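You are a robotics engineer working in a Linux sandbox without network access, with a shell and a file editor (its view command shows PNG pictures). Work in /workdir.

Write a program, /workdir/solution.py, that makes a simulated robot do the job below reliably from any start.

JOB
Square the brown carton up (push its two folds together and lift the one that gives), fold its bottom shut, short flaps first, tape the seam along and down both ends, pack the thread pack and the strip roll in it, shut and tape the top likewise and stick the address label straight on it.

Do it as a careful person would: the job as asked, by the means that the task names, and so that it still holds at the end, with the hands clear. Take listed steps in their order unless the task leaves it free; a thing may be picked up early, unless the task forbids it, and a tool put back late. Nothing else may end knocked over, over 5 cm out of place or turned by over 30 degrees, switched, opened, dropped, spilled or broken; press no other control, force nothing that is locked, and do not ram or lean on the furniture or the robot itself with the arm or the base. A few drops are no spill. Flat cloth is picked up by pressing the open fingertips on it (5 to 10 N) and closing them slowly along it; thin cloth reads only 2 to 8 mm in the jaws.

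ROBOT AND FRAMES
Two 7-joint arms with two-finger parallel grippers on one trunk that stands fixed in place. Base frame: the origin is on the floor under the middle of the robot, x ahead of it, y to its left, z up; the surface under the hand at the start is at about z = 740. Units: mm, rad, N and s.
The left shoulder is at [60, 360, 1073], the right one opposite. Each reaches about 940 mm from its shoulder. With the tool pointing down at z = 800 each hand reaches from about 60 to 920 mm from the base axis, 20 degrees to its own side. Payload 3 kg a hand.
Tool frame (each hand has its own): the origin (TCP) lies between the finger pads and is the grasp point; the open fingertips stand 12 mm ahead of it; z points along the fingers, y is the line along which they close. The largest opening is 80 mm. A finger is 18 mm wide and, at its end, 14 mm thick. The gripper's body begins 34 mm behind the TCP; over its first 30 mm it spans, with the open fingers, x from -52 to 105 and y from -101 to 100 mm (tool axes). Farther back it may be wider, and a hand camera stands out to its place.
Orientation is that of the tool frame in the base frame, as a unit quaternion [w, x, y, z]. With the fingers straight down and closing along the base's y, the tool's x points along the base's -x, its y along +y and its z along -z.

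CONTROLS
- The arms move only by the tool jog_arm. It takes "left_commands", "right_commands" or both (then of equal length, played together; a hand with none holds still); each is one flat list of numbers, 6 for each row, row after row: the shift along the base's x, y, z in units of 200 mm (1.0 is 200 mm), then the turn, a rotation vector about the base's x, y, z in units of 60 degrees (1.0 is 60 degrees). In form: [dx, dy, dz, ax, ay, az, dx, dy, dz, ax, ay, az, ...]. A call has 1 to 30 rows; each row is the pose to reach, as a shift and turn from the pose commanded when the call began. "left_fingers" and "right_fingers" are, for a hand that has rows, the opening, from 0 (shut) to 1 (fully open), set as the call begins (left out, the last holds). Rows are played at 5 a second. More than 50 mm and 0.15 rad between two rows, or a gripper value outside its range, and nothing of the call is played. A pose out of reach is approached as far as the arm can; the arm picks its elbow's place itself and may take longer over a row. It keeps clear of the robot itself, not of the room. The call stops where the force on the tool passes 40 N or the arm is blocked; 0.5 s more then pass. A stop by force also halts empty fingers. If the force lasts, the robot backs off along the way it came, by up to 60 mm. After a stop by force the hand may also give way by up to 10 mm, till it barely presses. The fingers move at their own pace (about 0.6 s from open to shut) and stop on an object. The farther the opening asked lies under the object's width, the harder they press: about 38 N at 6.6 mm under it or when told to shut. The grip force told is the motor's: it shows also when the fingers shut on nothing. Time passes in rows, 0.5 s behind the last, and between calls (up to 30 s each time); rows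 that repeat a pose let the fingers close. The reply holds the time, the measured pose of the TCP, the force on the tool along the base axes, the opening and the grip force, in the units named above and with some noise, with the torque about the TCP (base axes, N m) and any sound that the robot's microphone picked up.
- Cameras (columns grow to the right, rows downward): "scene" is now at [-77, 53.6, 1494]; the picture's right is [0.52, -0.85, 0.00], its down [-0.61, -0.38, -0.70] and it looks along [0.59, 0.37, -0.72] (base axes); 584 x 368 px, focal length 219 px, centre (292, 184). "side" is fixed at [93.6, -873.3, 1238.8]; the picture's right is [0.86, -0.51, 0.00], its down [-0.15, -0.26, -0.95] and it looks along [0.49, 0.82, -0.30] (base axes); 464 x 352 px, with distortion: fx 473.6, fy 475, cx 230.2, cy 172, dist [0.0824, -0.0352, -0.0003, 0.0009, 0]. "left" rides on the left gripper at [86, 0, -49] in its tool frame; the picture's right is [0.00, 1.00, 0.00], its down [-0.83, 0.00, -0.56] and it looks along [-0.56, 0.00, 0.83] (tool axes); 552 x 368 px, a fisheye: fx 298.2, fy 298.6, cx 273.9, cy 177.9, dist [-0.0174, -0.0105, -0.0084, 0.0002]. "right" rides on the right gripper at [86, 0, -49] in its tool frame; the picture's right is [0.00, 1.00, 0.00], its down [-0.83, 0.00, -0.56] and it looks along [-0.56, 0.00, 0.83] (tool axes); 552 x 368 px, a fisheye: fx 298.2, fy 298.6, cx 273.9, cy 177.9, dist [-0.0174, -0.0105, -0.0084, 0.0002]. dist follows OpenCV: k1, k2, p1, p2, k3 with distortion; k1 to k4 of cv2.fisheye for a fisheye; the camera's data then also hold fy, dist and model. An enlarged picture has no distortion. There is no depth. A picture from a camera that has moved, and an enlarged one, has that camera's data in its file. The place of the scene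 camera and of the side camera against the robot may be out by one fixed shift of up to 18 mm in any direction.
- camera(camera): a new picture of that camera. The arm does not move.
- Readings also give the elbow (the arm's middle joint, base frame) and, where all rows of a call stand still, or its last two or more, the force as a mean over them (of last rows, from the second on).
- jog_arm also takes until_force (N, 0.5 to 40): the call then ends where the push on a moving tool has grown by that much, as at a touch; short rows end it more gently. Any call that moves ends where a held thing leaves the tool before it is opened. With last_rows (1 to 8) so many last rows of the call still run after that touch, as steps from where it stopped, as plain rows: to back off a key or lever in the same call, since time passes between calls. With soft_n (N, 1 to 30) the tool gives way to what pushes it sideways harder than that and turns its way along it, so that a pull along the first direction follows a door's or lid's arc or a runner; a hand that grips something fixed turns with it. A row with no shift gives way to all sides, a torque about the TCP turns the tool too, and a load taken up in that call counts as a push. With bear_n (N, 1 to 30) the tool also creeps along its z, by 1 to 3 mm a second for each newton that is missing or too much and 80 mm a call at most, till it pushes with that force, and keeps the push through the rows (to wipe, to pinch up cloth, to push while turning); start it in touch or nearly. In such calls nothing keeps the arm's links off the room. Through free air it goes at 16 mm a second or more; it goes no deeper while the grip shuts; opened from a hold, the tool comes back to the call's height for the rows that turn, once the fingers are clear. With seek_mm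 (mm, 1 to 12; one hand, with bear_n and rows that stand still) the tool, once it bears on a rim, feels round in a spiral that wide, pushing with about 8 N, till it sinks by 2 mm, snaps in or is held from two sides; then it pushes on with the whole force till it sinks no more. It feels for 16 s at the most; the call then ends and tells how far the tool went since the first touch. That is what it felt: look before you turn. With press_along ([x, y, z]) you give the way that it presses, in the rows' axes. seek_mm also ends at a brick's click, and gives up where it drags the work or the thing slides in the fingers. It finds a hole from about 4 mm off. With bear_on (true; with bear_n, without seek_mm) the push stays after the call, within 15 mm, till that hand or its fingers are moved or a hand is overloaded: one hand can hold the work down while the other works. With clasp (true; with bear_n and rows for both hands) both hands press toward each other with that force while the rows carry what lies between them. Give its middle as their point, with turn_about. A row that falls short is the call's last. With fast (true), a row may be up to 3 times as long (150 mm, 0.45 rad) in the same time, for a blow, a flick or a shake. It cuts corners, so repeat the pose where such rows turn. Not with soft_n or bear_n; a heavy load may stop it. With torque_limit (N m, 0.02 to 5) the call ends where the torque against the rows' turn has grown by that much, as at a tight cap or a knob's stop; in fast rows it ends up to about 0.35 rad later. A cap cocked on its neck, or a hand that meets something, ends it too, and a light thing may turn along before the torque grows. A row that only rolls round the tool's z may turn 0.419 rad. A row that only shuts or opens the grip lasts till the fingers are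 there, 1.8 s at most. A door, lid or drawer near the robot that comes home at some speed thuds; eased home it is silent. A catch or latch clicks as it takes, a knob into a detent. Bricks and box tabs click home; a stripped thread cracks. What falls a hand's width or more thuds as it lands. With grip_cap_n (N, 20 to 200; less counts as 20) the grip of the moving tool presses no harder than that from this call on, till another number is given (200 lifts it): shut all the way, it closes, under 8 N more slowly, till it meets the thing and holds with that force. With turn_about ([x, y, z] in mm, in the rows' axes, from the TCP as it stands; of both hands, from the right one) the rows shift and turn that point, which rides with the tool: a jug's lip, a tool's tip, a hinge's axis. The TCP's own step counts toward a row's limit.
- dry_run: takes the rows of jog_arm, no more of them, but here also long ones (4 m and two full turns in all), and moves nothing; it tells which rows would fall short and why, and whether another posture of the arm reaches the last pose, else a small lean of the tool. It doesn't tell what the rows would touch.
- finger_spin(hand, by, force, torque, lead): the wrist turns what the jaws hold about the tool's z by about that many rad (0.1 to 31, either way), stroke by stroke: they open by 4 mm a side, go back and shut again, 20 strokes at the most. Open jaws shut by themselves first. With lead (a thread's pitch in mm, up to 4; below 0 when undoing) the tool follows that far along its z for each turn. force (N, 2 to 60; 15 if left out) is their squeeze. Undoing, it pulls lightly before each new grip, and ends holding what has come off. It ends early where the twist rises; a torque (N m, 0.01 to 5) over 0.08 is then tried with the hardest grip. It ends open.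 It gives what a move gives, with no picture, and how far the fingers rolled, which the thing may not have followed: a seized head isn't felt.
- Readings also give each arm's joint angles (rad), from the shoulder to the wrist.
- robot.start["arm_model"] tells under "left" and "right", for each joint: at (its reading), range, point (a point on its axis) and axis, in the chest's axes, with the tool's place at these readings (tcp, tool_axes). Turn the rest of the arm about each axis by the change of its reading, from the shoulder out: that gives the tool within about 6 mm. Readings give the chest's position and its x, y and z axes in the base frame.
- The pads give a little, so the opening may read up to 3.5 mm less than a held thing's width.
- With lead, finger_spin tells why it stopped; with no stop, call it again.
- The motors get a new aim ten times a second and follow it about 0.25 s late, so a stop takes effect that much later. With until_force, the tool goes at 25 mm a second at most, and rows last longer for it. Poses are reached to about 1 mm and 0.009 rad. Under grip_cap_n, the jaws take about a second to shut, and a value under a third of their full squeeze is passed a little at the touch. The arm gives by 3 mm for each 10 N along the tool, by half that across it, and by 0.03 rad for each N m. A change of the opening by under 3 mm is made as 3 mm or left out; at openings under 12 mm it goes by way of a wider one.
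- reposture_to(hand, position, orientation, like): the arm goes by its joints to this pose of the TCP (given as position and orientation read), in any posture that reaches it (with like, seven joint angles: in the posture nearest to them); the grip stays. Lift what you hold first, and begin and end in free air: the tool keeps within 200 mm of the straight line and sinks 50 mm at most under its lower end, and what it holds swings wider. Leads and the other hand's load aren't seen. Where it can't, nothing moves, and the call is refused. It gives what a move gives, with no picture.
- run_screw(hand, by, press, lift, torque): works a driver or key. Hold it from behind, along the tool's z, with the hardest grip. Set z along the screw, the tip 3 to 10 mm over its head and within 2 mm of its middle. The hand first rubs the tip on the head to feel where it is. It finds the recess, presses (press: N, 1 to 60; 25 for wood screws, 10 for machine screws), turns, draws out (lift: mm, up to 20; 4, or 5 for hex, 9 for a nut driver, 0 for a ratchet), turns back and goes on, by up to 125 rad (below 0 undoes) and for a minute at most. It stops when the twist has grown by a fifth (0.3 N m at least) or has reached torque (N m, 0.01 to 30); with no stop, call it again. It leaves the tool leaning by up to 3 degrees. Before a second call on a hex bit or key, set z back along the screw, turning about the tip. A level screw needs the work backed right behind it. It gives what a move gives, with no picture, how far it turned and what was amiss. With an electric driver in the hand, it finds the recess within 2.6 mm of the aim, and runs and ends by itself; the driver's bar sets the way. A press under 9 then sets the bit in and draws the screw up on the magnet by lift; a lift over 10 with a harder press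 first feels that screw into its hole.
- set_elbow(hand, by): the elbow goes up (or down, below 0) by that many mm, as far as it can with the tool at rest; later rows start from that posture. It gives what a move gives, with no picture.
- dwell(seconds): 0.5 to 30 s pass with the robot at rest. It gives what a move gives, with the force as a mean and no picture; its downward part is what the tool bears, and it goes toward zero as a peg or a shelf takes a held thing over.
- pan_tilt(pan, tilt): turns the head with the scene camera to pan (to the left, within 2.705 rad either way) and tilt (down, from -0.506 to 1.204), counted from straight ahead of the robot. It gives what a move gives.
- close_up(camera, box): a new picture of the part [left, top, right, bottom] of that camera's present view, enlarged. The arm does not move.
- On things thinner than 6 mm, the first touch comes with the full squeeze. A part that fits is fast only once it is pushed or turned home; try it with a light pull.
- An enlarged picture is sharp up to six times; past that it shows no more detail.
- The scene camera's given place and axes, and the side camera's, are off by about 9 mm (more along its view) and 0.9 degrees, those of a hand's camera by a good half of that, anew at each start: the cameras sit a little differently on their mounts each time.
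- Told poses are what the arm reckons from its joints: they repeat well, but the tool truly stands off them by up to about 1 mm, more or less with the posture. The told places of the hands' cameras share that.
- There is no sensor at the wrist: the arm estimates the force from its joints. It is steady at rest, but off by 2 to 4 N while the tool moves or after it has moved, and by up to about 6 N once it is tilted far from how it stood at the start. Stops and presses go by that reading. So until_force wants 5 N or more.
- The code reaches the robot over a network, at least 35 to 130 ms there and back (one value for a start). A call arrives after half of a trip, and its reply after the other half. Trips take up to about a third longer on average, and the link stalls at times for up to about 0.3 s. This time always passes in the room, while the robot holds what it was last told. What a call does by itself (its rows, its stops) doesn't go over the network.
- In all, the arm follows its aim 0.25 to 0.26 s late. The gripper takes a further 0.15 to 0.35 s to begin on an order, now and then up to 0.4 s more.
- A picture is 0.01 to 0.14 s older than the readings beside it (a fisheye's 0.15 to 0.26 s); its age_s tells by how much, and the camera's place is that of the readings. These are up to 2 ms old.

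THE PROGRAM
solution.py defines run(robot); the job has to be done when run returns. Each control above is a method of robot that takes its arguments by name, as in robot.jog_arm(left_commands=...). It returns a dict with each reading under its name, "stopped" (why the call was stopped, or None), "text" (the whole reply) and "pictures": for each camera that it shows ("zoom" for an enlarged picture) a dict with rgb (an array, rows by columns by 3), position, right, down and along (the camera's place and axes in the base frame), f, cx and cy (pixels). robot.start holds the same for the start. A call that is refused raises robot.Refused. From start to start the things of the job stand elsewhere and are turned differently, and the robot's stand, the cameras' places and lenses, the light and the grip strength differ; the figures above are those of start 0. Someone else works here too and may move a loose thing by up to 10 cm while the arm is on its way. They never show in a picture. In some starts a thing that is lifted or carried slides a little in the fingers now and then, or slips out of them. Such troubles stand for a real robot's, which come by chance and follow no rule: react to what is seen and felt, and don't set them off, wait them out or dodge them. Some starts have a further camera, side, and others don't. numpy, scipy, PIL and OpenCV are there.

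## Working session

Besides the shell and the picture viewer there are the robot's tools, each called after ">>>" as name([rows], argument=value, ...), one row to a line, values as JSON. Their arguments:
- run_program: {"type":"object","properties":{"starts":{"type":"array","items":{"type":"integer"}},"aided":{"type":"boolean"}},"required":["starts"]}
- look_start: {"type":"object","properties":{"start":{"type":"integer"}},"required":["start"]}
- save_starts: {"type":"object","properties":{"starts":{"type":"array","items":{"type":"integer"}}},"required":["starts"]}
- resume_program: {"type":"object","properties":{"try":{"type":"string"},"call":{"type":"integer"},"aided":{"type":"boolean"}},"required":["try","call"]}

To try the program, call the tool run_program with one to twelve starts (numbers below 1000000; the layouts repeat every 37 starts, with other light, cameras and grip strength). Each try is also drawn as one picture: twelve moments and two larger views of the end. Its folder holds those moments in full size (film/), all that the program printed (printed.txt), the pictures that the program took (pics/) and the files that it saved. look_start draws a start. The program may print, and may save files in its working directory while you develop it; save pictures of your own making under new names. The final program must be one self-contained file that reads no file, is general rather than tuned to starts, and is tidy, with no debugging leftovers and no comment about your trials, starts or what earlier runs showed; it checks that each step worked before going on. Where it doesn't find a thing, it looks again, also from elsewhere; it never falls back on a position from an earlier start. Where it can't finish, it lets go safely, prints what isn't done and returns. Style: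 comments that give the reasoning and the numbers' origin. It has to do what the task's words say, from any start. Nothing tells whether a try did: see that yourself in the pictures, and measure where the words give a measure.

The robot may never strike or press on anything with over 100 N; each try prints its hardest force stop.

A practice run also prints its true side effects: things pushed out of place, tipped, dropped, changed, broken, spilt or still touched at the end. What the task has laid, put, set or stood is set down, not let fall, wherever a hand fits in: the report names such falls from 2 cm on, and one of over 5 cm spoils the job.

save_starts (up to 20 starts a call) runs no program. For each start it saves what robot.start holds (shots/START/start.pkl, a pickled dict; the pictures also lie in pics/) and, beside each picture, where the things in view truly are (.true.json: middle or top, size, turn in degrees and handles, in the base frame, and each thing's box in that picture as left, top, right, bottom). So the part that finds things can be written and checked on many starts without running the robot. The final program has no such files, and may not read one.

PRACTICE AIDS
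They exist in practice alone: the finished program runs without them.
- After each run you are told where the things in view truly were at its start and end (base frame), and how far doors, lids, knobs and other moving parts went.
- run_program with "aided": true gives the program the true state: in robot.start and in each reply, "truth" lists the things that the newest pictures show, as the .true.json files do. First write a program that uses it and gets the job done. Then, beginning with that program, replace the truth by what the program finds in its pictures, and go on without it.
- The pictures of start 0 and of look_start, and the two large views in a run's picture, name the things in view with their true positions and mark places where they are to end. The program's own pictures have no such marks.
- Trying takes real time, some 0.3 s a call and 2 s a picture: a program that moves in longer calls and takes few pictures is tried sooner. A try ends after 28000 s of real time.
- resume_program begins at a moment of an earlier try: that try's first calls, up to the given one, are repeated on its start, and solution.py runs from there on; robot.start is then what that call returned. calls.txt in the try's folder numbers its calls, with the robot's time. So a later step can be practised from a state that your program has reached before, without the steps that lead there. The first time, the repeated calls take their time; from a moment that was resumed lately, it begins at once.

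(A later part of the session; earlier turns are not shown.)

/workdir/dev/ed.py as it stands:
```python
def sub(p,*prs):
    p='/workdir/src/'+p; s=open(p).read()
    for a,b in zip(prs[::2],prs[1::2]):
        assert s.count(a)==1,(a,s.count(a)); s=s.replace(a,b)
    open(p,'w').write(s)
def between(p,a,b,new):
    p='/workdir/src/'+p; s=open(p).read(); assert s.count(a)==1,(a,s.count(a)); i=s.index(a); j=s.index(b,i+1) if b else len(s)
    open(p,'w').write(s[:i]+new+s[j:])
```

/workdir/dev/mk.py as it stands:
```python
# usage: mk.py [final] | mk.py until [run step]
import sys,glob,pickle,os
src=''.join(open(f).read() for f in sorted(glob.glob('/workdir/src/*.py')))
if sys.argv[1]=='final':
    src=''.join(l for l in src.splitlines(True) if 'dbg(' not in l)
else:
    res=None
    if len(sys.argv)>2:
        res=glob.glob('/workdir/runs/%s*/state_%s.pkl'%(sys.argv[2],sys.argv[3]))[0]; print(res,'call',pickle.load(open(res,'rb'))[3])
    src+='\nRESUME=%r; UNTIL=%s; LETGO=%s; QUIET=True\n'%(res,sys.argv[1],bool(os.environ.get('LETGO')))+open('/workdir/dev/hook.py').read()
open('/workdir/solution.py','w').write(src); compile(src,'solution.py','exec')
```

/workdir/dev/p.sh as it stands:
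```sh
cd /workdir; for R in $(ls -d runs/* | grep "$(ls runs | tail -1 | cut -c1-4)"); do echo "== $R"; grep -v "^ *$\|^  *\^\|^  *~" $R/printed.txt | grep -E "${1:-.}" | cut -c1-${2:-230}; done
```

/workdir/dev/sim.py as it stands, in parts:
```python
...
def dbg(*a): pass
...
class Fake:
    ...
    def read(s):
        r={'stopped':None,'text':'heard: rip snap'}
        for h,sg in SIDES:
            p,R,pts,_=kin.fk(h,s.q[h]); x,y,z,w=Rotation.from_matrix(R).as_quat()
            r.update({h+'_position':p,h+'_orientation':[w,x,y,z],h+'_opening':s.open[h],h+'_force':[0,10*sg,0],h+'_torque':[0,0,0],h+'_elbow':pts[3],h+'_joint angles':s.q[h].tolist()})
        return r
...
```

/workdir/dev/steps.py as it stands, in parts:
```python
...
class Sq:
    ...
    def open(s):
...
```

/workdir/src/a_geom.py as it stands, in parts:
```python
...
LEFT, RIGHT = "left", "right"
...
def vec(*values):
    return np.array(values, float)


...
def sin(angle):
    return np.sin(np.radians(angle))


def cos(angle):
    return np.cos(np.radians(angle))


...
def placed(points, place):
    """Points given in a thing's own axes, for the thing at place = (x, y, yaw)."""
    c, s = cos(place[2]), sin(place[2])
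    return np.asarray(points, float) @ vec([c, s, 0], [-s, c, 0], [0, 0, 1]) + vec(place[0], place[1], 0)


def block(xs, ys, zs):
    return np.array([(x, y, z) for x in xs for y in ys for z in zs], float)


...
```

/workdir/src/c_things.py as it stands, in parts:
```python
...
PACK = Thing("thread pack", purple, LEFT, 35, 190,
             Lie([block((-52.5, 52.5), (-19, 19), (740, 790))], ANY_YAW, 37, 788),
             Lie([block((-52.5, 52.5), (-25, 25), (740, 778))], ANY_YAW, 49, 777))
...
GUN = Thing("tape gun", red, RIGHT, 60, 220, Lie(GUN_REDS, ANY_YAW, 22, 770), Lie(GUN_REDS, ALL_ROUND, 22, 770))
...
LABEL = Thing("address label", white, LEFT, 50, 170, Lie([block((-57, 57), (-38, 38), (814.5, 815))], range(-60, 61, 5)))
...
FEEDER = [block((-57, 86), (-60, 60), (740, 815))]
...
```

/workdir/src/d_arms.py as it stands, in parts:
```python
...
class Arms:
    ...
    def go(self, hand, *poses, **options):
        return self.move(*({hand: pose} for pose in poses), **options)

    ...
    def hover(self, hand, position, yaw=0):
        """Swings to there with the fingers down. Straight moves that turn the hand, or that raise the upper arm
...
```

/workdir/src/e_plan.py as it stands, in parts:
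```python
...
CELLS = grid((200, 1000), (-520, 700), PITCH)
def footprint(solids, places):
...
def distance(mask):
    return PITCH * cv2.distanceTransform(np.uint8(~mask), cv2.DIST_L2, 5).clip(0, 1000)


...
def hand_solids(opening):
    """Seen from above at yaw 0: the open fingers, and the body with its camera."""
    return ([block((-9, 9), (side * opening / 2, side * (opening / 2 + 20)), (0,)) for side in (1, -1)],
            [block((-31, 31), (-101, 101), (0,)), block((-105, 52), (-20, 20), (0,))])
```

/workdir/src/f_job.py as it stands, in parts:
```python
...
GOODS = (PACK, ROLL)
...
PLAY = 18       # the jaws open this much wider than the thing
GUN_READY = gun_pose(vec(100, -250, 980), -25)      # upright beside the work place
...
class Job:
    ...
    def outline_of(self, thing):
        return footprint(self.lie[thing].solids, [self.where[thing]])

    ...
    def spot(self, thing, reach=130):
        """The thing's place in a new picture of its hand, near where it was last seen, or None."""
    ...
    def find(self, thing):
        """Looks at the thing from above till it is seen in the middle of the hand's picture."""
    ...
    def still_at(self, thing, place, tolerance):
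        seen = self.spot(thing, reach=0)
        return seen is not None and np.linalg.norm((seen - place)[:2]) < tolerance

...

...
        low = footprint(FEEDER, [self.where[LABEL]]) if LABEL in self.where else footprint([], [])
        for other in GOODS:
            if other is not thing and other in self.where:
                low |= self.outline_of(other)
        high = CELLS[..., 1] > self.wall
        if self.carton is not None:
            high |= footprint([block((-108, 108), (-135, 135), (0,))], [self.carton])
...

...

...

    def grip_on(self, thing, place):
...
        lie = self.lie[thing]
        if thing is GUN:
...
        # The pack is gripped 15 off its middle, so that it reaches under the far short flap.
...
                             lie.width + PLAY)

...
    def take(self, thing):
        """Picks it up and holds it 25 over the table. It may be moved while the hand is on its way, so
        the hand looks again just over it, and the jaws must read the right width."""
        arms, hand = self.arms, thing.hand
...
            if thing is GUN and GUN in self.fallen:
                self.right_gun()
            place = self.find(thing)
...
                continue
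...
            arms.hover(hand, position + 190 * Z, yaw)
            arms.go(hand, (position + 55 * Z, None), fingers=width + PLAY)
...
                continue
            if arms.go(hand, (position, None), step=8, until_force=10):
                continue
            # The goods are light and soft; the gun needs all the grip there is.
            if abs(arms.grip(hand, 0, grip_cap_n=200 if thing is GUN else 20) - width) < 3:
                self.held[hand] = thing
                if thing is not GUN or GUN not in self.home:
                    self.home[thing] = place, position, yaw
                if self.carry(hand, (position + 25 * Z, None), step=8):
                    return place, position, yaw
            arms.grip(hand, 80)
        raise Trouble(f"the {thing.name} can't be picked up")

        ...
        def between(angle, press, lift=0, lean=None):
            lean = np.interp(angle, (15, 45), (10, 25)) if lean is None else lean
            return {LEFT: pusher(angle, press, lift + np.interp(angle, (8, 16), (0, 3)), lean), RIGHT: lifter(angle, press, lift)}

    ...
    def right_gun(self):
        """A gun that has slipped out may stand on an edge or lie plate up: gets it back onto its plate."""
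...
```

```bash
cd /workdir; sh dev/p.sh . 150
```

```text
== runs/089_start26
  #191 spot fallen tape gun [ 518.6 -250.2 -115. ] lie3 tilt90 share 0.00 err [ 3.6  0.7 -3. ]
  #195 spot fallen tape gun [ 518.6 -250.2 -115. ] lie3 tilt90 share 0.00 err [ 3.6  0.7 -3. ]
  #196 POSTURE right [-0.12, -0.05, 0.43, 2.33, 0.03, 0.85, 2.08] [-1.304, -0.871, 1.447, 2.258, 0.941, 1.229, 1.658]
  #207 spot fallen tape gun [ 449.6 -208.2  225. ] lie0 tilt0 share 0.00 err [2.6 1.  2. ]
  #211 spot fallen tape gun [ 446.6 -208.2  225. ] lie0 tilt0 share 0.00 err [-0.4  1.   2. ]
  #215 spot tape gun [ 445.5 -210.3  221.7] lie1 tilt0 share 0.93 err [-1.5 -1.1 -1.3]
  #219 spot tape gun [ 448.2 -210.   222. ] lie1 tilt0 share 0.90 err [ 1.1 -0.8 -1. ]
  #224 seat 172.175 130.45 || bbf:0 btf:0 bw:178 fbf:0 ftf:0 lbf:0 ltf:0 lw:2 rbf:0 rtf:0 rw:2
  #229 seat 169.2 129.85 || btf:0 fbf:0 ftf:0 lbf:0 ltf:0 rtf:0
#230 up [661.0, -189.0, 1086.0] -180.0 90 [[684.0, -189.0, 1178.0]] [ 659.5 -190.3 1125.3] [-1.   2.3 -5.5] 22.0
#240 back None None None None [ 399.9 -360.3 1079.6] [ 0.4 -1.1 -0.8] 40.0
```

```bash
cd /workdir; python3 - <<'E'
exec(open('dev/ed.py').read())
between('f_job.py','''    def grip_on(self, thing, place):''','''            if not self.still_at(thing, place, 4''','''    def room(self, thing):
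        """Each cell's distance from what is in the way of the fingers, and of the hand's body."""
        low = footprint(FEEDER, [self.where[LABEL]]) if LABEL in self.where else footprint([], [])
        for other in GOODS:
            if other is not thing and other in self.where:
                low |= self.outline_of(other)
        high = CELLS[..., 1] > self.wall
        if self.carton is not None:
            high |= footprint([block((-108, 108), (-135, 135), (0,))], [self.carton])
        return distance(low), distance(high)

    def roomiest(self, thing, spots, opening):
        """Of these places (x, y, yaw) for the left hand, the one with most room, and whether it fits there."""
        def gaps(spot):
            return [min(room[footprint(part, [spot])].min(), enough) for room, part, enough in parts]

        parts = list(zip(self.room(thing), hand_solids(opening), (12, 20)))
        best = max(spots, key=lambda spot: sum(gaps(spot)) - abs(spot[2] + 15) / 40)
        return best, min(gaps(best)) > 0

    def grip_on(self, thing, place):
        """The hand's place for gripping it, and whether there is room for that."""
        lie = self.lie[thing]
        if thing is GUN:
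            return place, True
        yaws = [yaw for yaw in place[2] + np.arange(-360, 361, 180) if -185 < yaw < 95] if len(lie.yaws) > 1 else LEFT_YAWS
        # The pack is gripped 15 off its middle, so that it reaches under the far short flap.
        return self.roomiest(thing, [(*placed(-15 * (thing is PACK) * X, (*place[:2], yaw))[:2], yaw) for yaw in yaws],
                             lie.width + PLAY)

    def draw_out(self, thing, place):
        """It has been moved too near something else, so the shut fingers press on it with 7 N and draw it away."""
        arms, solids, room = self.arms, self.lie[thing].solids, np.minimum(*self.room(thing))
        goal = max((place + 40 * vec(cos(a), sin(a), 0) for a in range(0, 360, 30)),
                   key=lambda p: room[footprint(solids, [p])].min())
        (x, y, yaw), _ = self.roomiest(thing, [(*place[:2], yaw) for yaw in LEFT_YAWS], 0)
        height = max(s[:, 2].max() for s in solids) + 9.5
        arms.hover(LEFT, vec(x, y, height + 180), yaw)
        arms.go(LEFT, (vec(x, y, height + 25), None), fingers=0)
        arms.go(LEFT, (vec(x, y, height), None), (vec(*goal[:2], height), None), step=5)
        self.where[thing] = goal

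    def take(self, thing):
        """Picks it up and holds it 25 over the table. It may be moved while the hand is on its way, so
        the hand looks again just over it, and the jaws must read the right width."""
        arms, hand = self.arms, thing.hand
        for attempt in range(8):
            if thing is GUN and GUN in self.fallen:
                self.right_gun()
            place = self.find(thing)
            (x, y, yaw), fits = self.grip_on(thing, place)
            if not fits and attempt < 4:
                dbg(self, "DRAW", thing.name, place)
                self.draw_out(thing, place)
                continue
            position, width = vec(x, y, self.lie[thing].grip), self.lie[thing].width
            arms.hover(hand, position + 190 * Z, yaw)
            arms.go(hand, (position + 55 * Z, None), fingers=width + PLAY)
''')
sub('f_job.py','place, 4 + attempt)','place, 6)','''PLAY = 18 ''','''LEFT_YAWS = range(-180, 91, 15)     # as the left wrist can turn
PLAY = 18 ''')
sub('f_job.py','''            if not self.still_at(thing, place, 6):''','''            if not self.still_at(thing, place, 6 + attempt / 2):''')
E
python3 dev/mk.py 12; OMP_NUM_THREADS=1 timeout 550 python3 dev/sim.py 12 2>&1 | cut -c1-170 | tail -60
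```

```text
5 seal rgap 0.00 gun at carton #189 starts [0, 1, 2, 3, 4] 37 [ 1.07 -0.36 -0.03  2.91  2.52  1.06 -0.48]
11 seal rgap 0.00 gun at carton #350 starts [0, 1, 2, 3, 4] 37 [ 1.11 -0.14 -0.11  2.91  2.54  1.25 -0.61]
12 label lgap 0.00 carton #376 starts [2, 3, 6, 9, 12] 17 [ 0.32  0.38  0.74  2.35 -1.18  1.54  0.67]
12 label/peel~ wall -5.22 hand #350 starts [6] 1 [-0.05  0.43 -0.05  1.76 -0.73  0.84  0.06]
0 carry/keeps lgap 5.00 address label #55 starts [36, 20, 27, 26, 24] 8 [ 0.42  0.75 -0.16  1.76  0.18  0.65  0.17]
0 clear/set_down lgap 5.00 address label #56 starts [36, 20, 27, 26, 24] 8 [ 0.42  0.75 -0.16  1.76  0.18  0.65  0.17]
0 lay_out/find~ wall 6.74 elbow #3 starts [27] 1 [ 0.5  -0.3  -0.1   2.36  0.01  1.08  0.39]
0 lay_out/clear~ wall 4.29 elbow #27 starts [27] 1 [ 0.49 -0.32  0.02  2.18  0.09  1.28  0.47]
0 drag/rest~ wall 4.81 elbow #60 starts [29] 1 [ 0.45 -0.34 -0.28  2.72 -0.01  0.76 -0.43]
12 label/peel wall 6.70 elbow #402 starts [29] 1 [-0.24  0.63  0.27  2.   -2.29  0.63  0.66]
```

>>> run_program(starts=[2,14,18,20,21,22,25,26,27,29,32,13], aided=true)

```text
start 2: the program ran to its end; ended at 1264 s after 688 calls; force stops 0; side effects: none; picture: runs/090_start2/film.png
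truly, at the start (base frame, mm): brown carton middle [547.0, 21.0, 742.0], turned -129.0 degrees; thread pack middle [590.0, 222.0, 765.0], turned -59.0 degrees; brown carton inside top [516.0, 46.0, 813.0], turned -129.0 degrees; strip roll middle [719.0, 98.0, 765.0], turned 25.0 degrees; address label middle [749.0, 266.0, 815.0], turned -120.0 degrees; brown carton back top flap middle [523.0, -139.0, 751.0], turned to 0.0 degrees (shut 90.0, open 0.0); brown carton right top flap middle [501.0, -160.0, 744.0], turned to -0.0 degrees (shut 90.0, open 0.0); brown carton front top flap middle [610.0, -30.0, 742.0], turned to 0.0 degrees (shut 90.0, open 0.0); brown carton left top flap middle [626.0, -4.0, 748.0], turned to 0.0 degrees (shut 90.0, open 0.0); carton leaflet middle [894.0, -76.0, 873.0], turned -90.0 degrees; brown carton back wall middle [459.0, -88.0, 751.0], turned to 178.0 degrees (shut 90.0, open 0.0); label feeder middle [771.0, 252.0, 777.0], turned -120.0 degrees; brown carton right wall middle [440.0, -111.0, 744.0], turned to 2.0 degrees (shut 90.0, open 0.0); brown carton left wall middle [566.0, 45.0, 748.0], turned to 2.0 degrees (shut 90.0, open 0.0); red tape gun middle [768.0, -380.0, 769.0], turned -1.0 degrees; brown carton left bottom flap middle [506.0, 93.0, 748.0], turned to 0.0 degrees (shut 90.0, open 0.0)
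truly, at the end (base frame, mm): brown carton middle [450.0, 134.0, 787.0], turned 1.0 degrees; thread pack middle [492.0, 74.0, 772.0], turned 1.0 degrees; brown carton inside top [451.0, 62.0, 748.0], turned 1.0 degrees; strip roll middle [411.0, 50.0, 772.0], turned -87.0 degrees; address label middle [435.0, 92.0, 835.0], turned -89.0 degrees; brown carton front top flap middle [450.0, 98.0, 833.0], turned to 90.3 degrees (shut 90.0, open 0.0); brown carton left top flap middle [386.0, 61.0, 829.0], turned to 89.9 degrees (shut 90.0, open 0.0); brown carton right top flap middle [518.0, 63.0, 829.0], turned to 89.9 degrees (shut 90.0, open 0.0); brown carton back top flap middle [454.0, 26.0, 833.0], turned to 90.2 degrees (shut 90.0, open 0.0); brown carton left wall middle [350.0, 60.0, 787.0], turned to 89.2 degrees (shut 90.0, open 0.0); brown carton right wall middle [554.0, 64.0, 787.0], turned to 89.2 degrees (shut 90.0, open 0.0); brown carton left bottom flap middle [386.0, 61.0, 745.0], turned to 89.7 degrees (shut 90.0, open 0.0)
truly, parts that move: brown carton back top flap turns from 90 (shut) to 0 (open) degrees: 0 at the start, -97.7 to 90.3 on the way, 90.2 at the end; brown carton right top flap turns from 90 (shut) to 0 (open) degrees: -0 at the start, -0 to 110.1 on the way, 89.9 at the end; brown carton front top flap turns from 90 (shut) to 0 (open) degrees: 0 at the start, -97.5 to 90.3 on the way, 90.3 at the end; brown carton left top flap turns from 90 (shut) to 0 (open) degrees: 0 at the start, 0 to 112.4 on the way, 89.9 at the end; brown carton back wall turns from 90 (shut) to 0 (open) degrees: 178 at the start, 45.9 to 178 on the way, 90.8 at the end; brown carton right wall turns from 90 (shut) to 0 (open) degrees: 2 at the start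, 2 to 134.1 on the way, 89.2 at the end; brown carton left wall turns from 90 (shut) to 0 (open) degrees: 2 at the start, 2 to 134.1 on the way, 89.2 at the end; brown carton left bottom flap turns from 90 (shut) to 0 (open) degrees: 0 at the start, 0 to 161.7 on the way, 89.7 at the end
                                                                                                                                                                                                                                                                                                                                                                                                                                                                                                                                                                                                                                                                                                                                                                                                                                                                                                                                                                                                                                                                                                                                                                                                                                                                                                                                                                                                                                                                                                                                                                                                                                                                                                                                                                                                                                                                                                                                                                                                                                                                                                                                                                                              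                                                                                                                                                                                                                                                                                                                                                                                     END @ 688 ey 363

start 14: the program ran to its end; ended at 608 s after 326 calls; force stops 0; side effects: swap gun is still touched; picture: runs/090_start14/film.png
truly, at the start (base frame, mm): brown carton middle [636.0, 53.0, 742.0], turned -67.0 degrees; thread pack middle [633.0, 261.0, 765.0], turned 146.0 degrees; brown carton inside top [600.0, 37.0, 813.0], turned -67.0 degrees; strip roll middle [536.0, 391.0, 765.0], turned -3.0 degrees; address label middle [789.0, 267.0, 815.0], turned -63.0 degrees; brown carton back bottom flap middle [615.0, -108.0, 751.0], turned to 0.0 degrees (shut 90.0, open 0.0); brown carton right bottom flap middle [630.0, -134.0, 744.0], turned to -0.0 degrees (shut 90.0, open 0.0); brown carton back wall middle [690.0, -76.0, 751.0], turned to 178.0 degrees (shut 90.0, open 0.0); brown carton front bottom flap middle [561.0, 21.0, 742.0], turned to 0.0 degrees (shut 90.0, open 0.0); brown carton left bottom flap middle [553.0, 51.0, 748.0], turned to 0.0 degrees (shut 90.0, open 0.0); brown carton right wall middle [702.0, -104.0, 744.0], turned to 2.0 degrees (shut 90.0, open 0.0); brown carton left wall middle [625.0, 80.0, 748.0], turned to 2.0 degrees (shut 90.0, open 0.0); brown carton back top flap middle [765.0, -45.0, 751.0], turned to 0.0 degrees (shut 90.0, open 0.0); brown carton right top flap middle [773.0, -74.0, 744.0], turned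 to -0.0 degrees (shut 90.0, open 0.0); brown carton left top flap middle [696.0, 110.0, 748.0], turned to 0.0 degrees (shut 90.0, open 0.0); brown carton front top flap middle [711.0, 84.0, 742.0], turned to 0.0 degrees (shut 90.0, open 0.0)
truly, at the end (base frame, mm): brown carton middle [452.0, 133.0, 856.0], turned -180.0 degrees; thread pack middle [656.0, 373.0, 765.0], turned 180.0 degrees; brown carton inside top [452.0, 61.0, 896.0], turned -180.0 degrees; strip roll middle [535.0, 405.0, 765.0], turned 11.0 degrees; address label middle [789.0, 267.0, 815.0], turned -63.0 degrees; red tape gun middle [304.0, 74.0, 1055.0], turned 12.0 degrees; brown carton right bottom flap middle [384.0, 60.0, 896.0], turned to 92.9 degrees (shut 90.0, open 0.0); brown carton right wall middle [348.0, 61.0, 856.0], turned to 88.5 degrees (shut 90.0, open 0.0); brown carton front bottom flap middle [452.0, 97.0, 902.0], turned to 90.6 degrees (shut 90.0, open 0.0); brown carton back bottom flap middle [448.0, 18.0, 923.0], turned to 53.2 degrees (shut 90.0, open 0.0); brown carton left bottom flap middle [516.0, 62.0, 894.0], turned to 96.4 degrees (shut 90.0, open 0.0); brown carton back wall middle [448.0, -11.0, 856.0], turned to 91.5 degrees (shut 90.0, open 0.0); brown carton left wall middle [552.0, 61.0, 856.0], turned to 88.5 degrees (shut 90.0, open 0.0); brown carton right top flap middle [348.0, 61.0, 779.0], turned to -0.0 degrees (shut 90.0, open 0.0); brown carton front top flap middle [452.0, 132.0, 775.0], turned to 0.7 degrees (shut 90.0, open 0.0); brown carton left top flap middle [552.0, 61.0, 779.0], turned to 0.1 degrees (shut 90.0, open 0.0)
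truly, parts that move: brown carton back bottom flap turns from 90 (shut) to 0 (open) degrees: 0 at the start, 0 to 90.5 on the way, 53.2 at the end; brown carton right bottom flap turns from 90 (shut) to 0 (open) degrees: -0 at the start, -0.1 to 160.3 on the way, 92.9 at the end; brown carton back wall turns from 90 (shut) to 0 (open) degrees: 178 at the start, 45.8 to 178 on the way, 91.5 at the end; brown carton front bottom flap turns from 90 (shut) to 0 (open) degrees: 0 at the start, 0 to 90.6 on the way, 90.6 at the end; brown carton left bottom flap turns from 90 (shut) to 0 (open) degrees: 0 at the start, 0 to 171.3 on the way, 96.4 at the end; brown carton right wall turns from 90 (shut) to 0 (open) degrees: 2 at the start, 2 to 134.2 on the way, 88.5 at the end; brown carton left wall turns from 90 (shut) to 0 (open) degrees: 2 at the start, 2 to 134.2 on the way, 88.5 at the end; brown carton back top flap turns from 90 (shut) to 0 (open) degrees: 0 at the start, -0.1 to 0.8 on the way, -0.1 at the end
                                                                                                                                                                                                                                                                                                                                                                                                                                                                                                                                                                                                                                                                                                                                                                                                                                                                                                                                                                                                                                                                                                                                                                                                                                                                                                                                                                                                                        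                                                                                                                                                                                                                                                                                                                                                                                                                                                                                                                                                                                                                                                                                                                                                                                                                                                                                                                                                                                                                                                                                                                                                           END @ 326 ey 360

start 18: the program ran to its end; ended at 1207 s after 652 calls; force stops 0; side effects: none; picture: runs/090_start18/film.png
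truly, at the start (base frame, mm): brown carton middle [674.0, 71.0, 742.0], turned -91.0 degrees; thread pack middle [402.0, 239.0, 765.0], turned -134.0 degrees; brown carton inside top [635.0, 72.0, 813.0], turned -91.0 degrees; strip roll middle [730.0, 448.0, 765.0], turned -15.0 degrees; address label middle [711.0, 310.0, 815.0], turned -98.0 degrees; brown carton back bottom flap middle [590.0, -67.0, 751.0], turned to 0.0 degrees (shut 90.0, open 0.0); brown carton right bottom flap middle [593.0, -97.0, 744.0], turned to -0.0 degrees (shut 90.0, open 0.0); brown carton back wall middle [671.0, -69.0, 751.0], turned to 178.0 degrees (shut 90.0, open 0.0); brown carton right wall middle [670.0, -99.0, 744.0], turned to 2.0 degrees (shut 90.0, open 0.0); brown carton front bottom flap middle [593.0, 73.0, 742.0], turned to 0.0 degrees (shut 90.0, open 0.0); brown carton left bottom flap middle [598.0, 103.0, 748.0], turned to 0.0 degrees (shut 90.0, open 0.0); brown carton left wall middle [675.0, 101.0, 748.0], turned to 2.0 degrees (shut 90.0, open 0.0); brown carton back top flap middle [752.0, -71.0, 751.0], turned to 0.0 degrees (shut 90.0, open 0.0); brown carton right top flap middle [748.0, -101.0, 744.0], turned to -0.0 degrees (shut 90.0, open 0.0); label feeder middle [737.0, 306.0, 777.0], turned -98.0 degrees; brown carton front top flap middle [756.0, 69.0, 742.0], turned to 0.0 degrees (shut 90.0, open 0.0)
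truly, at the end (base frame, mm): brown carton middle [448.0, 135.0, 787.0], turned 0.0 degrees; thread pack middle [489.0, 75.0, 772.0], turned 179.0 degrees; brown carton inside top [448.0, 63.0, 748.0], turned 0.0 degrees; strip roll middle [404.0, 53.0, 772.0], turned 173.0 degrees; address label middle [432.0, 94.0, 835.0], turned -91.0 degrees; brown carton front top flap middle [448.0, 99.0, 833.0], turned to 90.3 degrees (shut 90.0, open 0.0); brown carton left top flap middle [383.0, 64.0, 829.0], turned to 89.9 degrees (shut 90.0, open 0.0); brown carton right top flap middle [515.0, 62.0, 829.0], turned to 89.9 degrees (shut 90.0, open 0.0); brown carton back top flap middle [450.0, 27.0, 833.0], turned to 90.2 degrees (shut 90.0, open 0.0); brown carton left wall middle [347.0, 63.0, 787.0], turned to 89.1 degrees (shut 90.0, open 0.0); orange border strip middle [612.0, -510.0, 751.0], turned -91.0 degrees; brown carton front bottom flap middle [448.0, 99.0, 742.0], turned to 90.0 degrees (shut 90.0, open 0.0); brown carton right wall middle [551.0, 62.0, 787.0], turned to 89.1 degrees (shut 90.0, open 0.0); brown carton left bottom flap middle [383.0, 64.0, 745.0], turned to 89.7 degrees (shut 90.0, open 0.0)
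truly, parts that move: brown carton back bottom flap turns from 90 (shut) to 0 (open) degrees: 0 at the start, -0.2 to 90.6 on the way, 90 at the end; brown carton right bottom flap turns from 90 (shut) to 0 (open) degrees: -0 at the start, -0 to 162.9 on the way, 89.7 at the end; brown carton back wall turns from 90 (shut) to 0 (open) degrees: 178 at the start, 45.5 to 178 on the way, 90.9 at the end; brown carton right wall turns from 90 (shut) to 0 (open) degrees: 2 at the start, 2 to 134.5 on the way, 89.1 at the end; brown carton front bottom flap turns from 90 (shut) to 0 (open) degrees: 0 at the start, 0 to 90.5 on the way, 90 at the end; brown carton left bottom flap turns from 90 (shut) to 0 (open) degrees: 0 at the start, 0 to 166.5 on the way, 89.7 at the end; brown carton left wall turns from 90 (shut) to 0 (open) degrees: 2 at the start, 2 to 134.5 on the way, 89.1 at the end; brown carton back top flap turns from 90 (shut) to 0 (open) degrees: 0 at the start, -97.5 to 90.3 on the way, 90.2 at the end
                                                                                                                                                                                                                                                                                                                                                                                                                                                                                                                                                                                                                                                                                                                                                                                                                                                                                                                                                                                                                                                                                                                                                                                                                                                                                                                                                                                                                         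                                                                                                                                                                                                                                                                                                                                                                                                                                                                                                                                                                                                                                                                                                                                                                                                                                                                                                                                                                                                                                                                                                                                                          END @ 652 ey 360

start 20: the program ran to its end; ended at 1075 s after 567 calls; force stops 0; side effects: swap gun is still touched; picture: runs/090_start20/film.png
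truly, at the start (base frame, mm): thread pack middle [565.0, 357.0, 765.0], turned 48.0 degrees; brown carton inside top [450.0, 108.0, 813.0], turned -171.0 degrees; strip roll middle [445.0, 277.0, 765.0], turned 7.0 degrees; address label middle [735.0, 292.0, 815.0], turned -100.0 degrees; brown carton left top flap middle [498.0, -3.0, 748.0], turned to 0.0 degrees (shut 90.0, open 0.0); brown carton front top flap middle [469.0, -12.0, 742.0], turned to 0.0 degrees (shut 90.0, open 0.0); brown carton left wall middle [486.0, 73.0, 748.0], turned to 2.0 degrees (shut 90.0, open 0.0); brown carton back top flap middle [331.0, -34.0, 751.0], turned to 0.0 degrees (shut 90.0, open 0.0); brown carton right top flap middle [301.0, -35.0, 744.0], turned to -0.0 degrees (shut 90.0, open 0.0); brown carton back wall middle [318.0, 46.0, 751.0], turned to 178.0 degrees (shut 90.0, open 0.0); brown carton left bottom flap middle [473.0, 150.0, 748.0], turned to 0.0 degrees (shut 90.0, open 0.0); brown carton front bottom flap middle [443.0, 149.0, 742.0], turned to 0.0 degrees (shut 90.0, open 0.0); red tape gun middle [573.0, -272.0, 769.0], turned 26.0 degrees; brown carton right wall middle [288.0, 41.0, 744.0], turned to 2.0 degrees (shut 90.0, open 0.0); brown carton back bottom flap middle [305.0, 126.0, 751.0], turned to 0.0 degrees (shut 90.0, open 0.0); label feeder middle [760.0, 288.0, 777.0], turned -100.0 degrees
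truly, at the end (base frame, mm): brown carton middle [442.0, 133.0, 787.0], turned 1.0 degrees; thread pack middle [482.0, 74.0, 772.0], turned 1.0 degrees; brown carton inside top [443.0, 61.0, 748.0], turned 1.0 degrees; strip roll middle [397.0, 51.0, 773.0], turned -142.0 degrees; address label middle [735.0, 292.0, 815.0], turned -100.0 degrees; red tape gun middle [296.0, 66.0, 987.0], turned 9.0 degrees; brown carton left top flap middle [377.0, 60.0, 829.0], turned to 89.7 degrees (shut 90.0, open 0.0); brown carton left wall middle [341.0, 60.0, 787.0], turned to 89.9 degrees (shut 90.0, open 0.0); brown carton front top flap middle [442.0, 97.0, 833.0], turned to 90.0 degrees (shut 90.0, open 0.0); brown carton back top flap middle [443.0, 17.0, 856.0], turned to 50.5 degrees (shut 90.0, open 0.0); brown carton right top flap middle [509.0, 62.0, 829.0], turned to 89.7 degrees (shut 90.0, open 0.0); brown carton left bottom flap middle [377.0, 60.0, 745.0], turned to 89.8 degrees (shut 90.0, open 0.0); brown carton back wall middle [444.0, -11.0, 787.0], turned to 90.1 degrees (shut 90.0, open 0.0); brown carton right wall middle [545.0, 63.0, 787.0], turned to 89.9 degrees (shut 90.0, open 0.0); brown carton back bottom flap middle [443.0, 25.0, 742.0], turned to 90.1 degrees (shut 90.0, open 0.0); label feeder middle [760.0, 288.0, 777.0], turned -100.0 degrees
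truly, parts that move: brown carton left top flap turns from 90 (shut) to 0 (open) degrees: 0 at the start, 0 to 107.7 on the way, 89.7 at the end; brown carton front top flap turns from 90 (shut) to 0 (open) degrees: 0 at the start, -98 to 90.3 on the way, 90 at the end; brown carton left wall turns from 90 (shut) to 0 (open) degrees: 2 at the start, 2 to 134.5 on the way, 89.9 at the end; brown carton back top flap turns from 90 (shut) to 0 (open) degrees: 0 at the start, -97.4 to 90.3 on the way, 50.5 at the end; brown carton right top flap turns from 90 (shut) to 0 (open) degrees: -0 at the start, -0.1 to 114.4 on the way, 89.7 at the end; brown carton back wall turns from 90 (shut) to 0 (open) degrees: 178 at the start, 45.5 to 178 on the way, 90.1 at the end; brown carton left bottom flap turns from 90 (shut) to 0 (open) degrees: 0 at the start, 0 to 171.6 on the way, 89.8 at the end; brown carton front bottom flap turns from 90 (shut) to 0 (open) degrees: 0 at the start, 0 to 90.5 on the way, 90.1 at the end
                                                                                                                                                                                                                                                                                                                                                                                                                                                                                                                                                                                                                                                                                                                                                                                                                                                                                                                                                                                                                                                                                                                                                                                                                                                                                                                                                                                                                        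                                                                                                                                                                                                                                                                                                                                                                                                                                                                                                                                                                                                                                                                                                                                                                                                                                                                                                                                                                                                                                                                                                                                                           END @ 567 ey 360

start 21: the program ran to its end; ended at 1245 s after 645 calls; force stops 0; side effects: none; picture: runs/090_start21/film.png
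truly, at the start (base frame, mm): brown carton middle [508.0, -39.0, 742.0], turned 169.0 degrees; thread pack middle [664.0, 250.0, 765.0], turned -151.0 degrees; brown carton inside top [515.0, 0.0, 813.0], turned 169.0 degrees; strip roll middle [603.0, 389.0, 765.0], turned 79.0 degrees; address label middle [816.0, 273.0, 815.0], turned -96.0 degrees; brown carton back top flap middle [355.0, -92.0, 751.0], turned to 0.0 degrees (shut 90.0, open 0.0); brown carton back wall middle [371.0, -13.0, 751.0], turned to 178.0 degrees (shut 90.0, open 0.0); brown carton right top flap middle [326.0, -83.0, 744.0], turned to -0.0 degrees (shut 90.0, open 0.0); brown carton front top flap middle [492.0, -119.0, 742.0], turned to 0.0 degrees (shut 90.0, open 0.0); brown carton back bottom flap middle [386.0, 67.0, 751.0], turned to 0.0 degrees (shut 90.0, open 0.0); brown carton left top flap middle [523.0, -121.0, 748.0], turned to 0.0 degrees (shut 90.0, open 0.0); brown carton left wall middle [537.0, -45.0, 748.0], turned to 2.0 degrees (shut 90.0, open 0.0); brown carton right bottom flap middle [356.0, 69.0, 744.0], turned to -0.0 degrees (shut 90.0, open 0.0); brown carton front bottom flap middle [523.0, 41.0, 742.0], turned to 0.0 degrees (shut 90.0, open 0.0); brown carton left bottom flap middle [552.0, 31.0, 748.0], turned to 0.0 degrees (shut 90.0, open 0.0); label feeder middle [842.0, 270.0, 777.0], turned -96.0 degrees
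truly, at the end (base frame, mm): brown carton middle [448.0, 136.0, 787.0], turned 1.0 degrees; thread pack middle [489.0, 76.0, 772.0], turned -180.0 degrees; brown carton inside top [449.0, 65.0, 748.0], turned 1.0 degrees; strip roll middle [406.0, 53.0, 772.0], turned -85.0 degrees; address label middle [430.0, 95.0, 835.0], turned -89.0 degrees; brown carton front top flap middle [448.0, 101.0, 833.0], turned to 90.3 degrees (shut 90.0, open 0.0); brown carton left top flap middle [383.0, 64.0, 829.0], turned to 89.9 degrees (shut 90.0, open 0.0); brown carton right top flap middle [515.0, 65.0, 829.0], turned to 89.9 degrees (shut 90.0, open 0.0); brown carton back top flap middle [450.0, 28.0, 833.0], turned to 90.2 degrees (shut 90.0, open 0.0); brown carton left wall middle [347.0, 63.0, 787.0], turned to 89.4 degrees (shut 90.0, open 0.0); brown carton front bottom flap middle [448.0, 101.0, 742.0], turned to 90.0 degrees (shut 90.0, open 0.0); brown carton right wall middle [551.0, 66.0, 787.0], turned to 89.4 degrees (shut 90.0, open 0.0); brown carton left bottom flap middle [383.0, 64.0, 745.0], turned to 89.7 degrees (shut 90.0, open 0.0)
truly, parts that move: brown carton back top flap turns from 90 (shut) to 0 (open) degrees: 0 at the start, -98.1 to 90.3 on the way, 90.2 at the end; brown carton back wall turns from 90 (shut) to 0 (open) degrees: 178 at the start, 46.1 to 178 on the way, 90.6 at the end; brown carton right top flap turns from 90 (shut) to 0 (open) degrees: -0 at the start, -0.1 to 113.3 on the way, 89.9 at the end; brown carton front top flap turns from 90 (shut) to 0 (open) degrees: 0 at the start, -98.1 to 90.3 on the way, 90.3 at the end; brown carton back bottom flap turns from 90 (shut) to 0 (open) degrees: 0 at the start, -0.1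 to 90.6 on the way, 90 at the end; brown carton left top flap turns from 90 (shut) to 0 (open) degrees: 0 at the start, 0 to 109.5 on the way, 89.9 at the end; brown carton left wall turns from 90 (shut) to 0 (open) degrees: 2 at the start, 2 to 133.9 on the way, 89.4 at the end; brown carton right bottom flap turns from 90 (shut) to 0 (open) degrees: -0 at the start, -0 to 162.9 on the way, 89.9 at the end
                                                                                                                                                                                                                                                                                                                                                                                                                                                                                                                                                                                                                                                                                                                                                                                                                                                                                                                                                                                                                                                                                                                                                                                                                                                                                                                                                                                                                                                                                                                                                                                                                                                                                                                                                                                                                                                                                                                                                                                                                                                                    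                                                                                                                                                                                                                                                                                                                                                                                                                                                                                                               END @ 645 ey 360

start 22: the program ran to its end; ended at 1177 s after 598 calls; force stops 0; side effects: none; picture: runs/090_start22/film.png
truly, at the start (base frame, mm): brown carton middle [723.0, 24.0, 742.0], turned -90.0 degrees; thread pack middle [601.0, 247.0, 765.0], turned 115.0 degrees; brown carton inside top [683.0, 24.0, 813.0], turned -90.0 degrees; strip roll middle [772.0, 213.0, 765.0], turned 8.0 degrees; address label middle [815.0, 361.0, 815.0], turned -81.0 degrees; brown carton back wall middle [722.0, -116.0, 751.0], turned to 178.0 degrees (shut 90.0, open 0.0); brown carton back bottom flap middle [641.0, -116.0, 751.0], turned to 0.0 degrees (shut 90.0, open 0.0); brown carton right wall middle [722.0, -146.0, 744.0], turned to 2.0 degrees (shut 90.0, open 0.0); brown carton right bottom flap middle [645.0, -146.0, 744.0], turned to -0.0 degrees (shut 90.0, open 0.0); brown carton back top flap middle [804.0, -116.0, 751.0], turned to 0.0 degrees (shut 90.0, open 0.0); brown carton right top flap middle [800.0, -146.0, 744.0], turned to -0.0 degrees (shut 90.0, open 0.0); brown carton front bottom flap middle [641.0, 24.0, 742.0], turned to 0.0 degrees (shut 90.0, open 0.0); brown carton left wall middle [723.0, 54.0, 748.0], turned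 to 2.0 degrees (shut 90.0, open 0.0); brown carton left bottom flap middle [645.0, 54.0, 748.0], turned to 0.0 degrees (shut 90.0, open 0.0); red tape gun middle [684.0, -318.0, 769.0], turned 12.0 degrees; brown carton front top flap middle [804.0, 24.0, 742.0], turned to 0.0 degrees (shut 90.0, open 0.0)
truly, at the end (base frame, mm): brown carton middle [448.0, 135.0, 787.0], turned 0.0 degrees; thread pack middle [490.0, 73.0, 772.0], turned 180.0 degrees; brown carton inside top [448.0, 64.0, 748.0], turned 0.0 degrees; strip roll middle [404.0, 51.0, 772.0], turned -156.0 degrees; address label middle [433.0, 93.0, 835.0], turned -90.0 degrees; brown carton front top flap middle [448.0, 100.0, 833.0], turned to 90.3 degrees (shut 90.0, open 0.0); brown carton left top flap middle [383.0, 64.0, 829.0], turned to 89.9 degrees (shut 90.0, open 0.0); brown carton right top flap middle [516.0, 63.0, 829.0], turned to 89.9 degrees (shut 90.0, open 0.0); brown carton back top flap middle [451.0, 27.0, 833.0], turned to 90.2 degrees (shut 90.0, open 0.0); brown carton left wall middle [348.0, 63.0, 787.0], turned to 88.7 degrees (shut 90.0, open 0.0); brown carton front bottom flap middle [448.0, 100.0, 742.0], turned to 90.0 degrees (shut 90.0, open 0.0); red tape gun middle [684.0, -318.0, 769.0], turned 12.0 degrees; brown carton right wall middle [552.0, 64.0, 787.0], turned to 88.7 degrees (shut 90.0, open 0.0); brown carton left bottom flap middle [383.0, 64.0, 745.0], turned to 89.7 degrees (shut 90.0, open 0.0)
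truly, parts that move: brown carton back wall turns from 90 (shut) to 0 (open) degrees: 178 at the start, 45.6 to 178 on the way, 91.3 at the end; brown carton back bottom flap turns from 90 (shut) to 0 (open) degrees: 0 at the start, -0.3 to 90.6 on the way, 90 at the end; brown carton right wall turns from 90 (shut) to 0 (open) degrees: 2 at the start, 2 to 134.4 on the way, 88.7 at the end; brown carton right bottom flap turns from 90 (shut) to 0 (open) degrees: -0 at the start, -0 to 162.9 on the way, 89.7 at the end; brown carton back top flap turns from 90 (shut) to 0 (open) degrees: 0 at the start, -98.8 to 90.3 on the way, 90.2 at the end; brown carton right top flap turns from 90 (shut) to 0 (open) degrees: -0 at the start, -0 to 112.1 on the way, 89.9 at the end; brown carton front bottom flap turns from 90 (shut) to 0 (open) degrees: 0 at the start, 0 to 90.5 on the way, 90 at the end; brown carton left wall turns from 90 (shut) to 0 (open) degrees: 2 at the start, 2 to 134.4 on the way, 88.7 at the end
                                                                                                                                                                                                                                                                                                                                                                                                                                                                                                                                                                                                                                                                                                                                                                                                                                                                                                                                                                                                                                                                                                                                                                                                                                                                                                                                                                                                                         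                                                                                                                                                                                                                                                                                                                                                                                                                                                                                                                                                                                                                                                                                                                                                                                                                                                                                                                                                                                                                                                                                                                                                          END @ 598 ey 380

start 25: the program ran to its end; ended at 1334 s after 704 calls; force stops 0; side effects: none; picture: runs/090_start25/film.png
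truly, at the start (base frame, mm): thread pack middle [551.0, 348.0, 765.0], turned 120.0 degrees; brown carton inside top [513.0, 19.0, 813.0], turned -154.0 degrees; strip roll middle [486.0, 175.0, 765.0], turned 92.0 degrees; address label middle [763.0, 254.0, 815.0], turned -58.0 degrees; brown carton back wall middle [405.0, -78.0, 751.0], turned to 178.0 degrees (shut 90.0, open 0.0); brown carton back top flap middle [440.0, -151.0, 751.0], turned to 0.0 degrees (shut 90.0, open 0.0); brown carton front top flap middle [566.0, -90.0, 742.0], turned to 0.0 degrees (shut 90.0, open 0.0); brown carton left wall middle [558.0, -4.0, 748.0], turned to 2.0 degrees (shut 90.0, open 0.0); brown carton left top flap middle [591.0, -73.0, 748.0], turned to 0.0 degrees (shut 90.0, open 0.0); brown carton right wall middle [377.0, -91.0, 744.0], turned to 2.0 degrees (shut 90.0, open 0.0); brown carton right top flap middle [411.0, -161.0, 744.0], turned to -0.0 degrees (shut 90.0, open 0.0); brown carton back bottom flap middle [369.0, -5.0, 751.0], turned to 0.0 degrees (shut 90.0, open 0.0); brown carton front bottom flap middle [495.0, 56.0, 742.0], turned to 0.0 degrees (shut 90.0, open 0.0); brown carton left bottom flap middle [524.0, 66.0, 748.0], turned to 0.0 degrees (shut 90.0, open 0.0); brown carton right bottom flap middle [344.0, -21.0, 744.0], turned to -0.0 degrees (shut 90.0, open 0.0); carton leaflet middle [810.0, -59.0, 873.0], turned -92.0 degrees
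truly, at the end (base frame, mm): brown carton middle [448.0, 133.0, 787.0], turned 0.0 degrees; thread pack middle [487.0, 73.0, 772.0], turned 0.0 degrees; brown carton inside top [448.0, 62.0, 748.0], turned 0.0 degrees; strip roll middle [405.0, 50.0, 772.0], turned -61.0 degrees; address label middle [435.0, 89.0, 835.0], turned -88.0 degrees; brown carton front top flap middle [448.0, 98.0, 833.0], turned to 90.3 degrees (shut 90.0, open 0.0); red tape gun middle [593.0, -353.0, 769.0], turned -1.0 degrees; brown carton left top flap middle [383.0, 62.0, 829.0], turned to 89.9 degrees (shut 90.0, open 0.0); brown carton right top flap middle [515.0, 61.0, 829.0], turned to 89.9 degrees (shut 90.0, open 0.0); brown carton back top flap middle [450.0, 25.0, 833.0], turned to 90.2 degrees (shut 90.0, open 0.0); brown carton left wall middle [347.0, 61.0, 787.0], turned to 89.1 degrees (shut 90.0, open 0.0); brown carton front bottom flap middle [448.0, 98.0, 742.0], turned to 90.0 degrees (shut 90.0, open 0.0); brown carton right wall middle [551.0, 62.0, 787.0], turned to 89.1 degrees (shut 90.0, open 0.0); orange border strip middle [562.0, -610.0, 751.0], turned -91.0 degrees; brown carton left bottom flap middle [383.0, 62.0, 745.0], turned to 89.7 degrees (shut 90.0, open 0.0)
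truly, parts that move: brown carton back wall turns from 90 (shut) to 0 (open) degrees: 178 at the start, 46.1 to 178 on the way, 90.9 at the end; brown carton back top flap turns from 90 (shut) to 0 (open) degrees: 0 at the start, -97.9 to 90.3 on the way, 90.2 at the end; brown carton front top flap turns from 90 (shut) to 0 (open) degrees: 0 at the start, -98.4 to 90.3 on the way, 90.3 at the end; brown carton left wall turns from 90 (shut) to 0 (open) degrees: 2 at the start, 2 to 133.9 on the way, 89.1 at the end; brown carton left top flap turns from 90 (shut) to 0 (open) degrees: 0 at the start, 0 to 109.9 on the way, 89.9 at the end; brown carton right wall turns from 90 (shut) to 0 (open) degrees: 2 at the start, 2 to 133.9 on the way, 89.1 at the end; brown carton right top flap turns from 90 (shut) to 0 (open) degrees: -0 at the start, -0.1 to 111.3 on the way, 89.9 at the end; brown carton back bottom flap turns from 90 (shut) to 0 (open) degrees: 0 at the start, -0.2 to 90.5 on the way, 90 at the end
                                                                                                                                                                                                                                                                                                                                                                                                                                                                                                                                                                                                                                                                                                                                                                                                                                                                                                                                                                                                                                                                                                                                                                                                                                                                                                                                                                                                                          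                                                                                                                                                                                                                                                                                                                                                                                                                                                                                                                                                                                                                                                                                                                                                                                                                                                                                                                                                                                                                                                                                                                                                         END @ 704 ey 361

start 26: the program ran to its end; ended at 1424 s after 746 calls; force stops 0; side effects: none; picture: runs/090_start26/film.png
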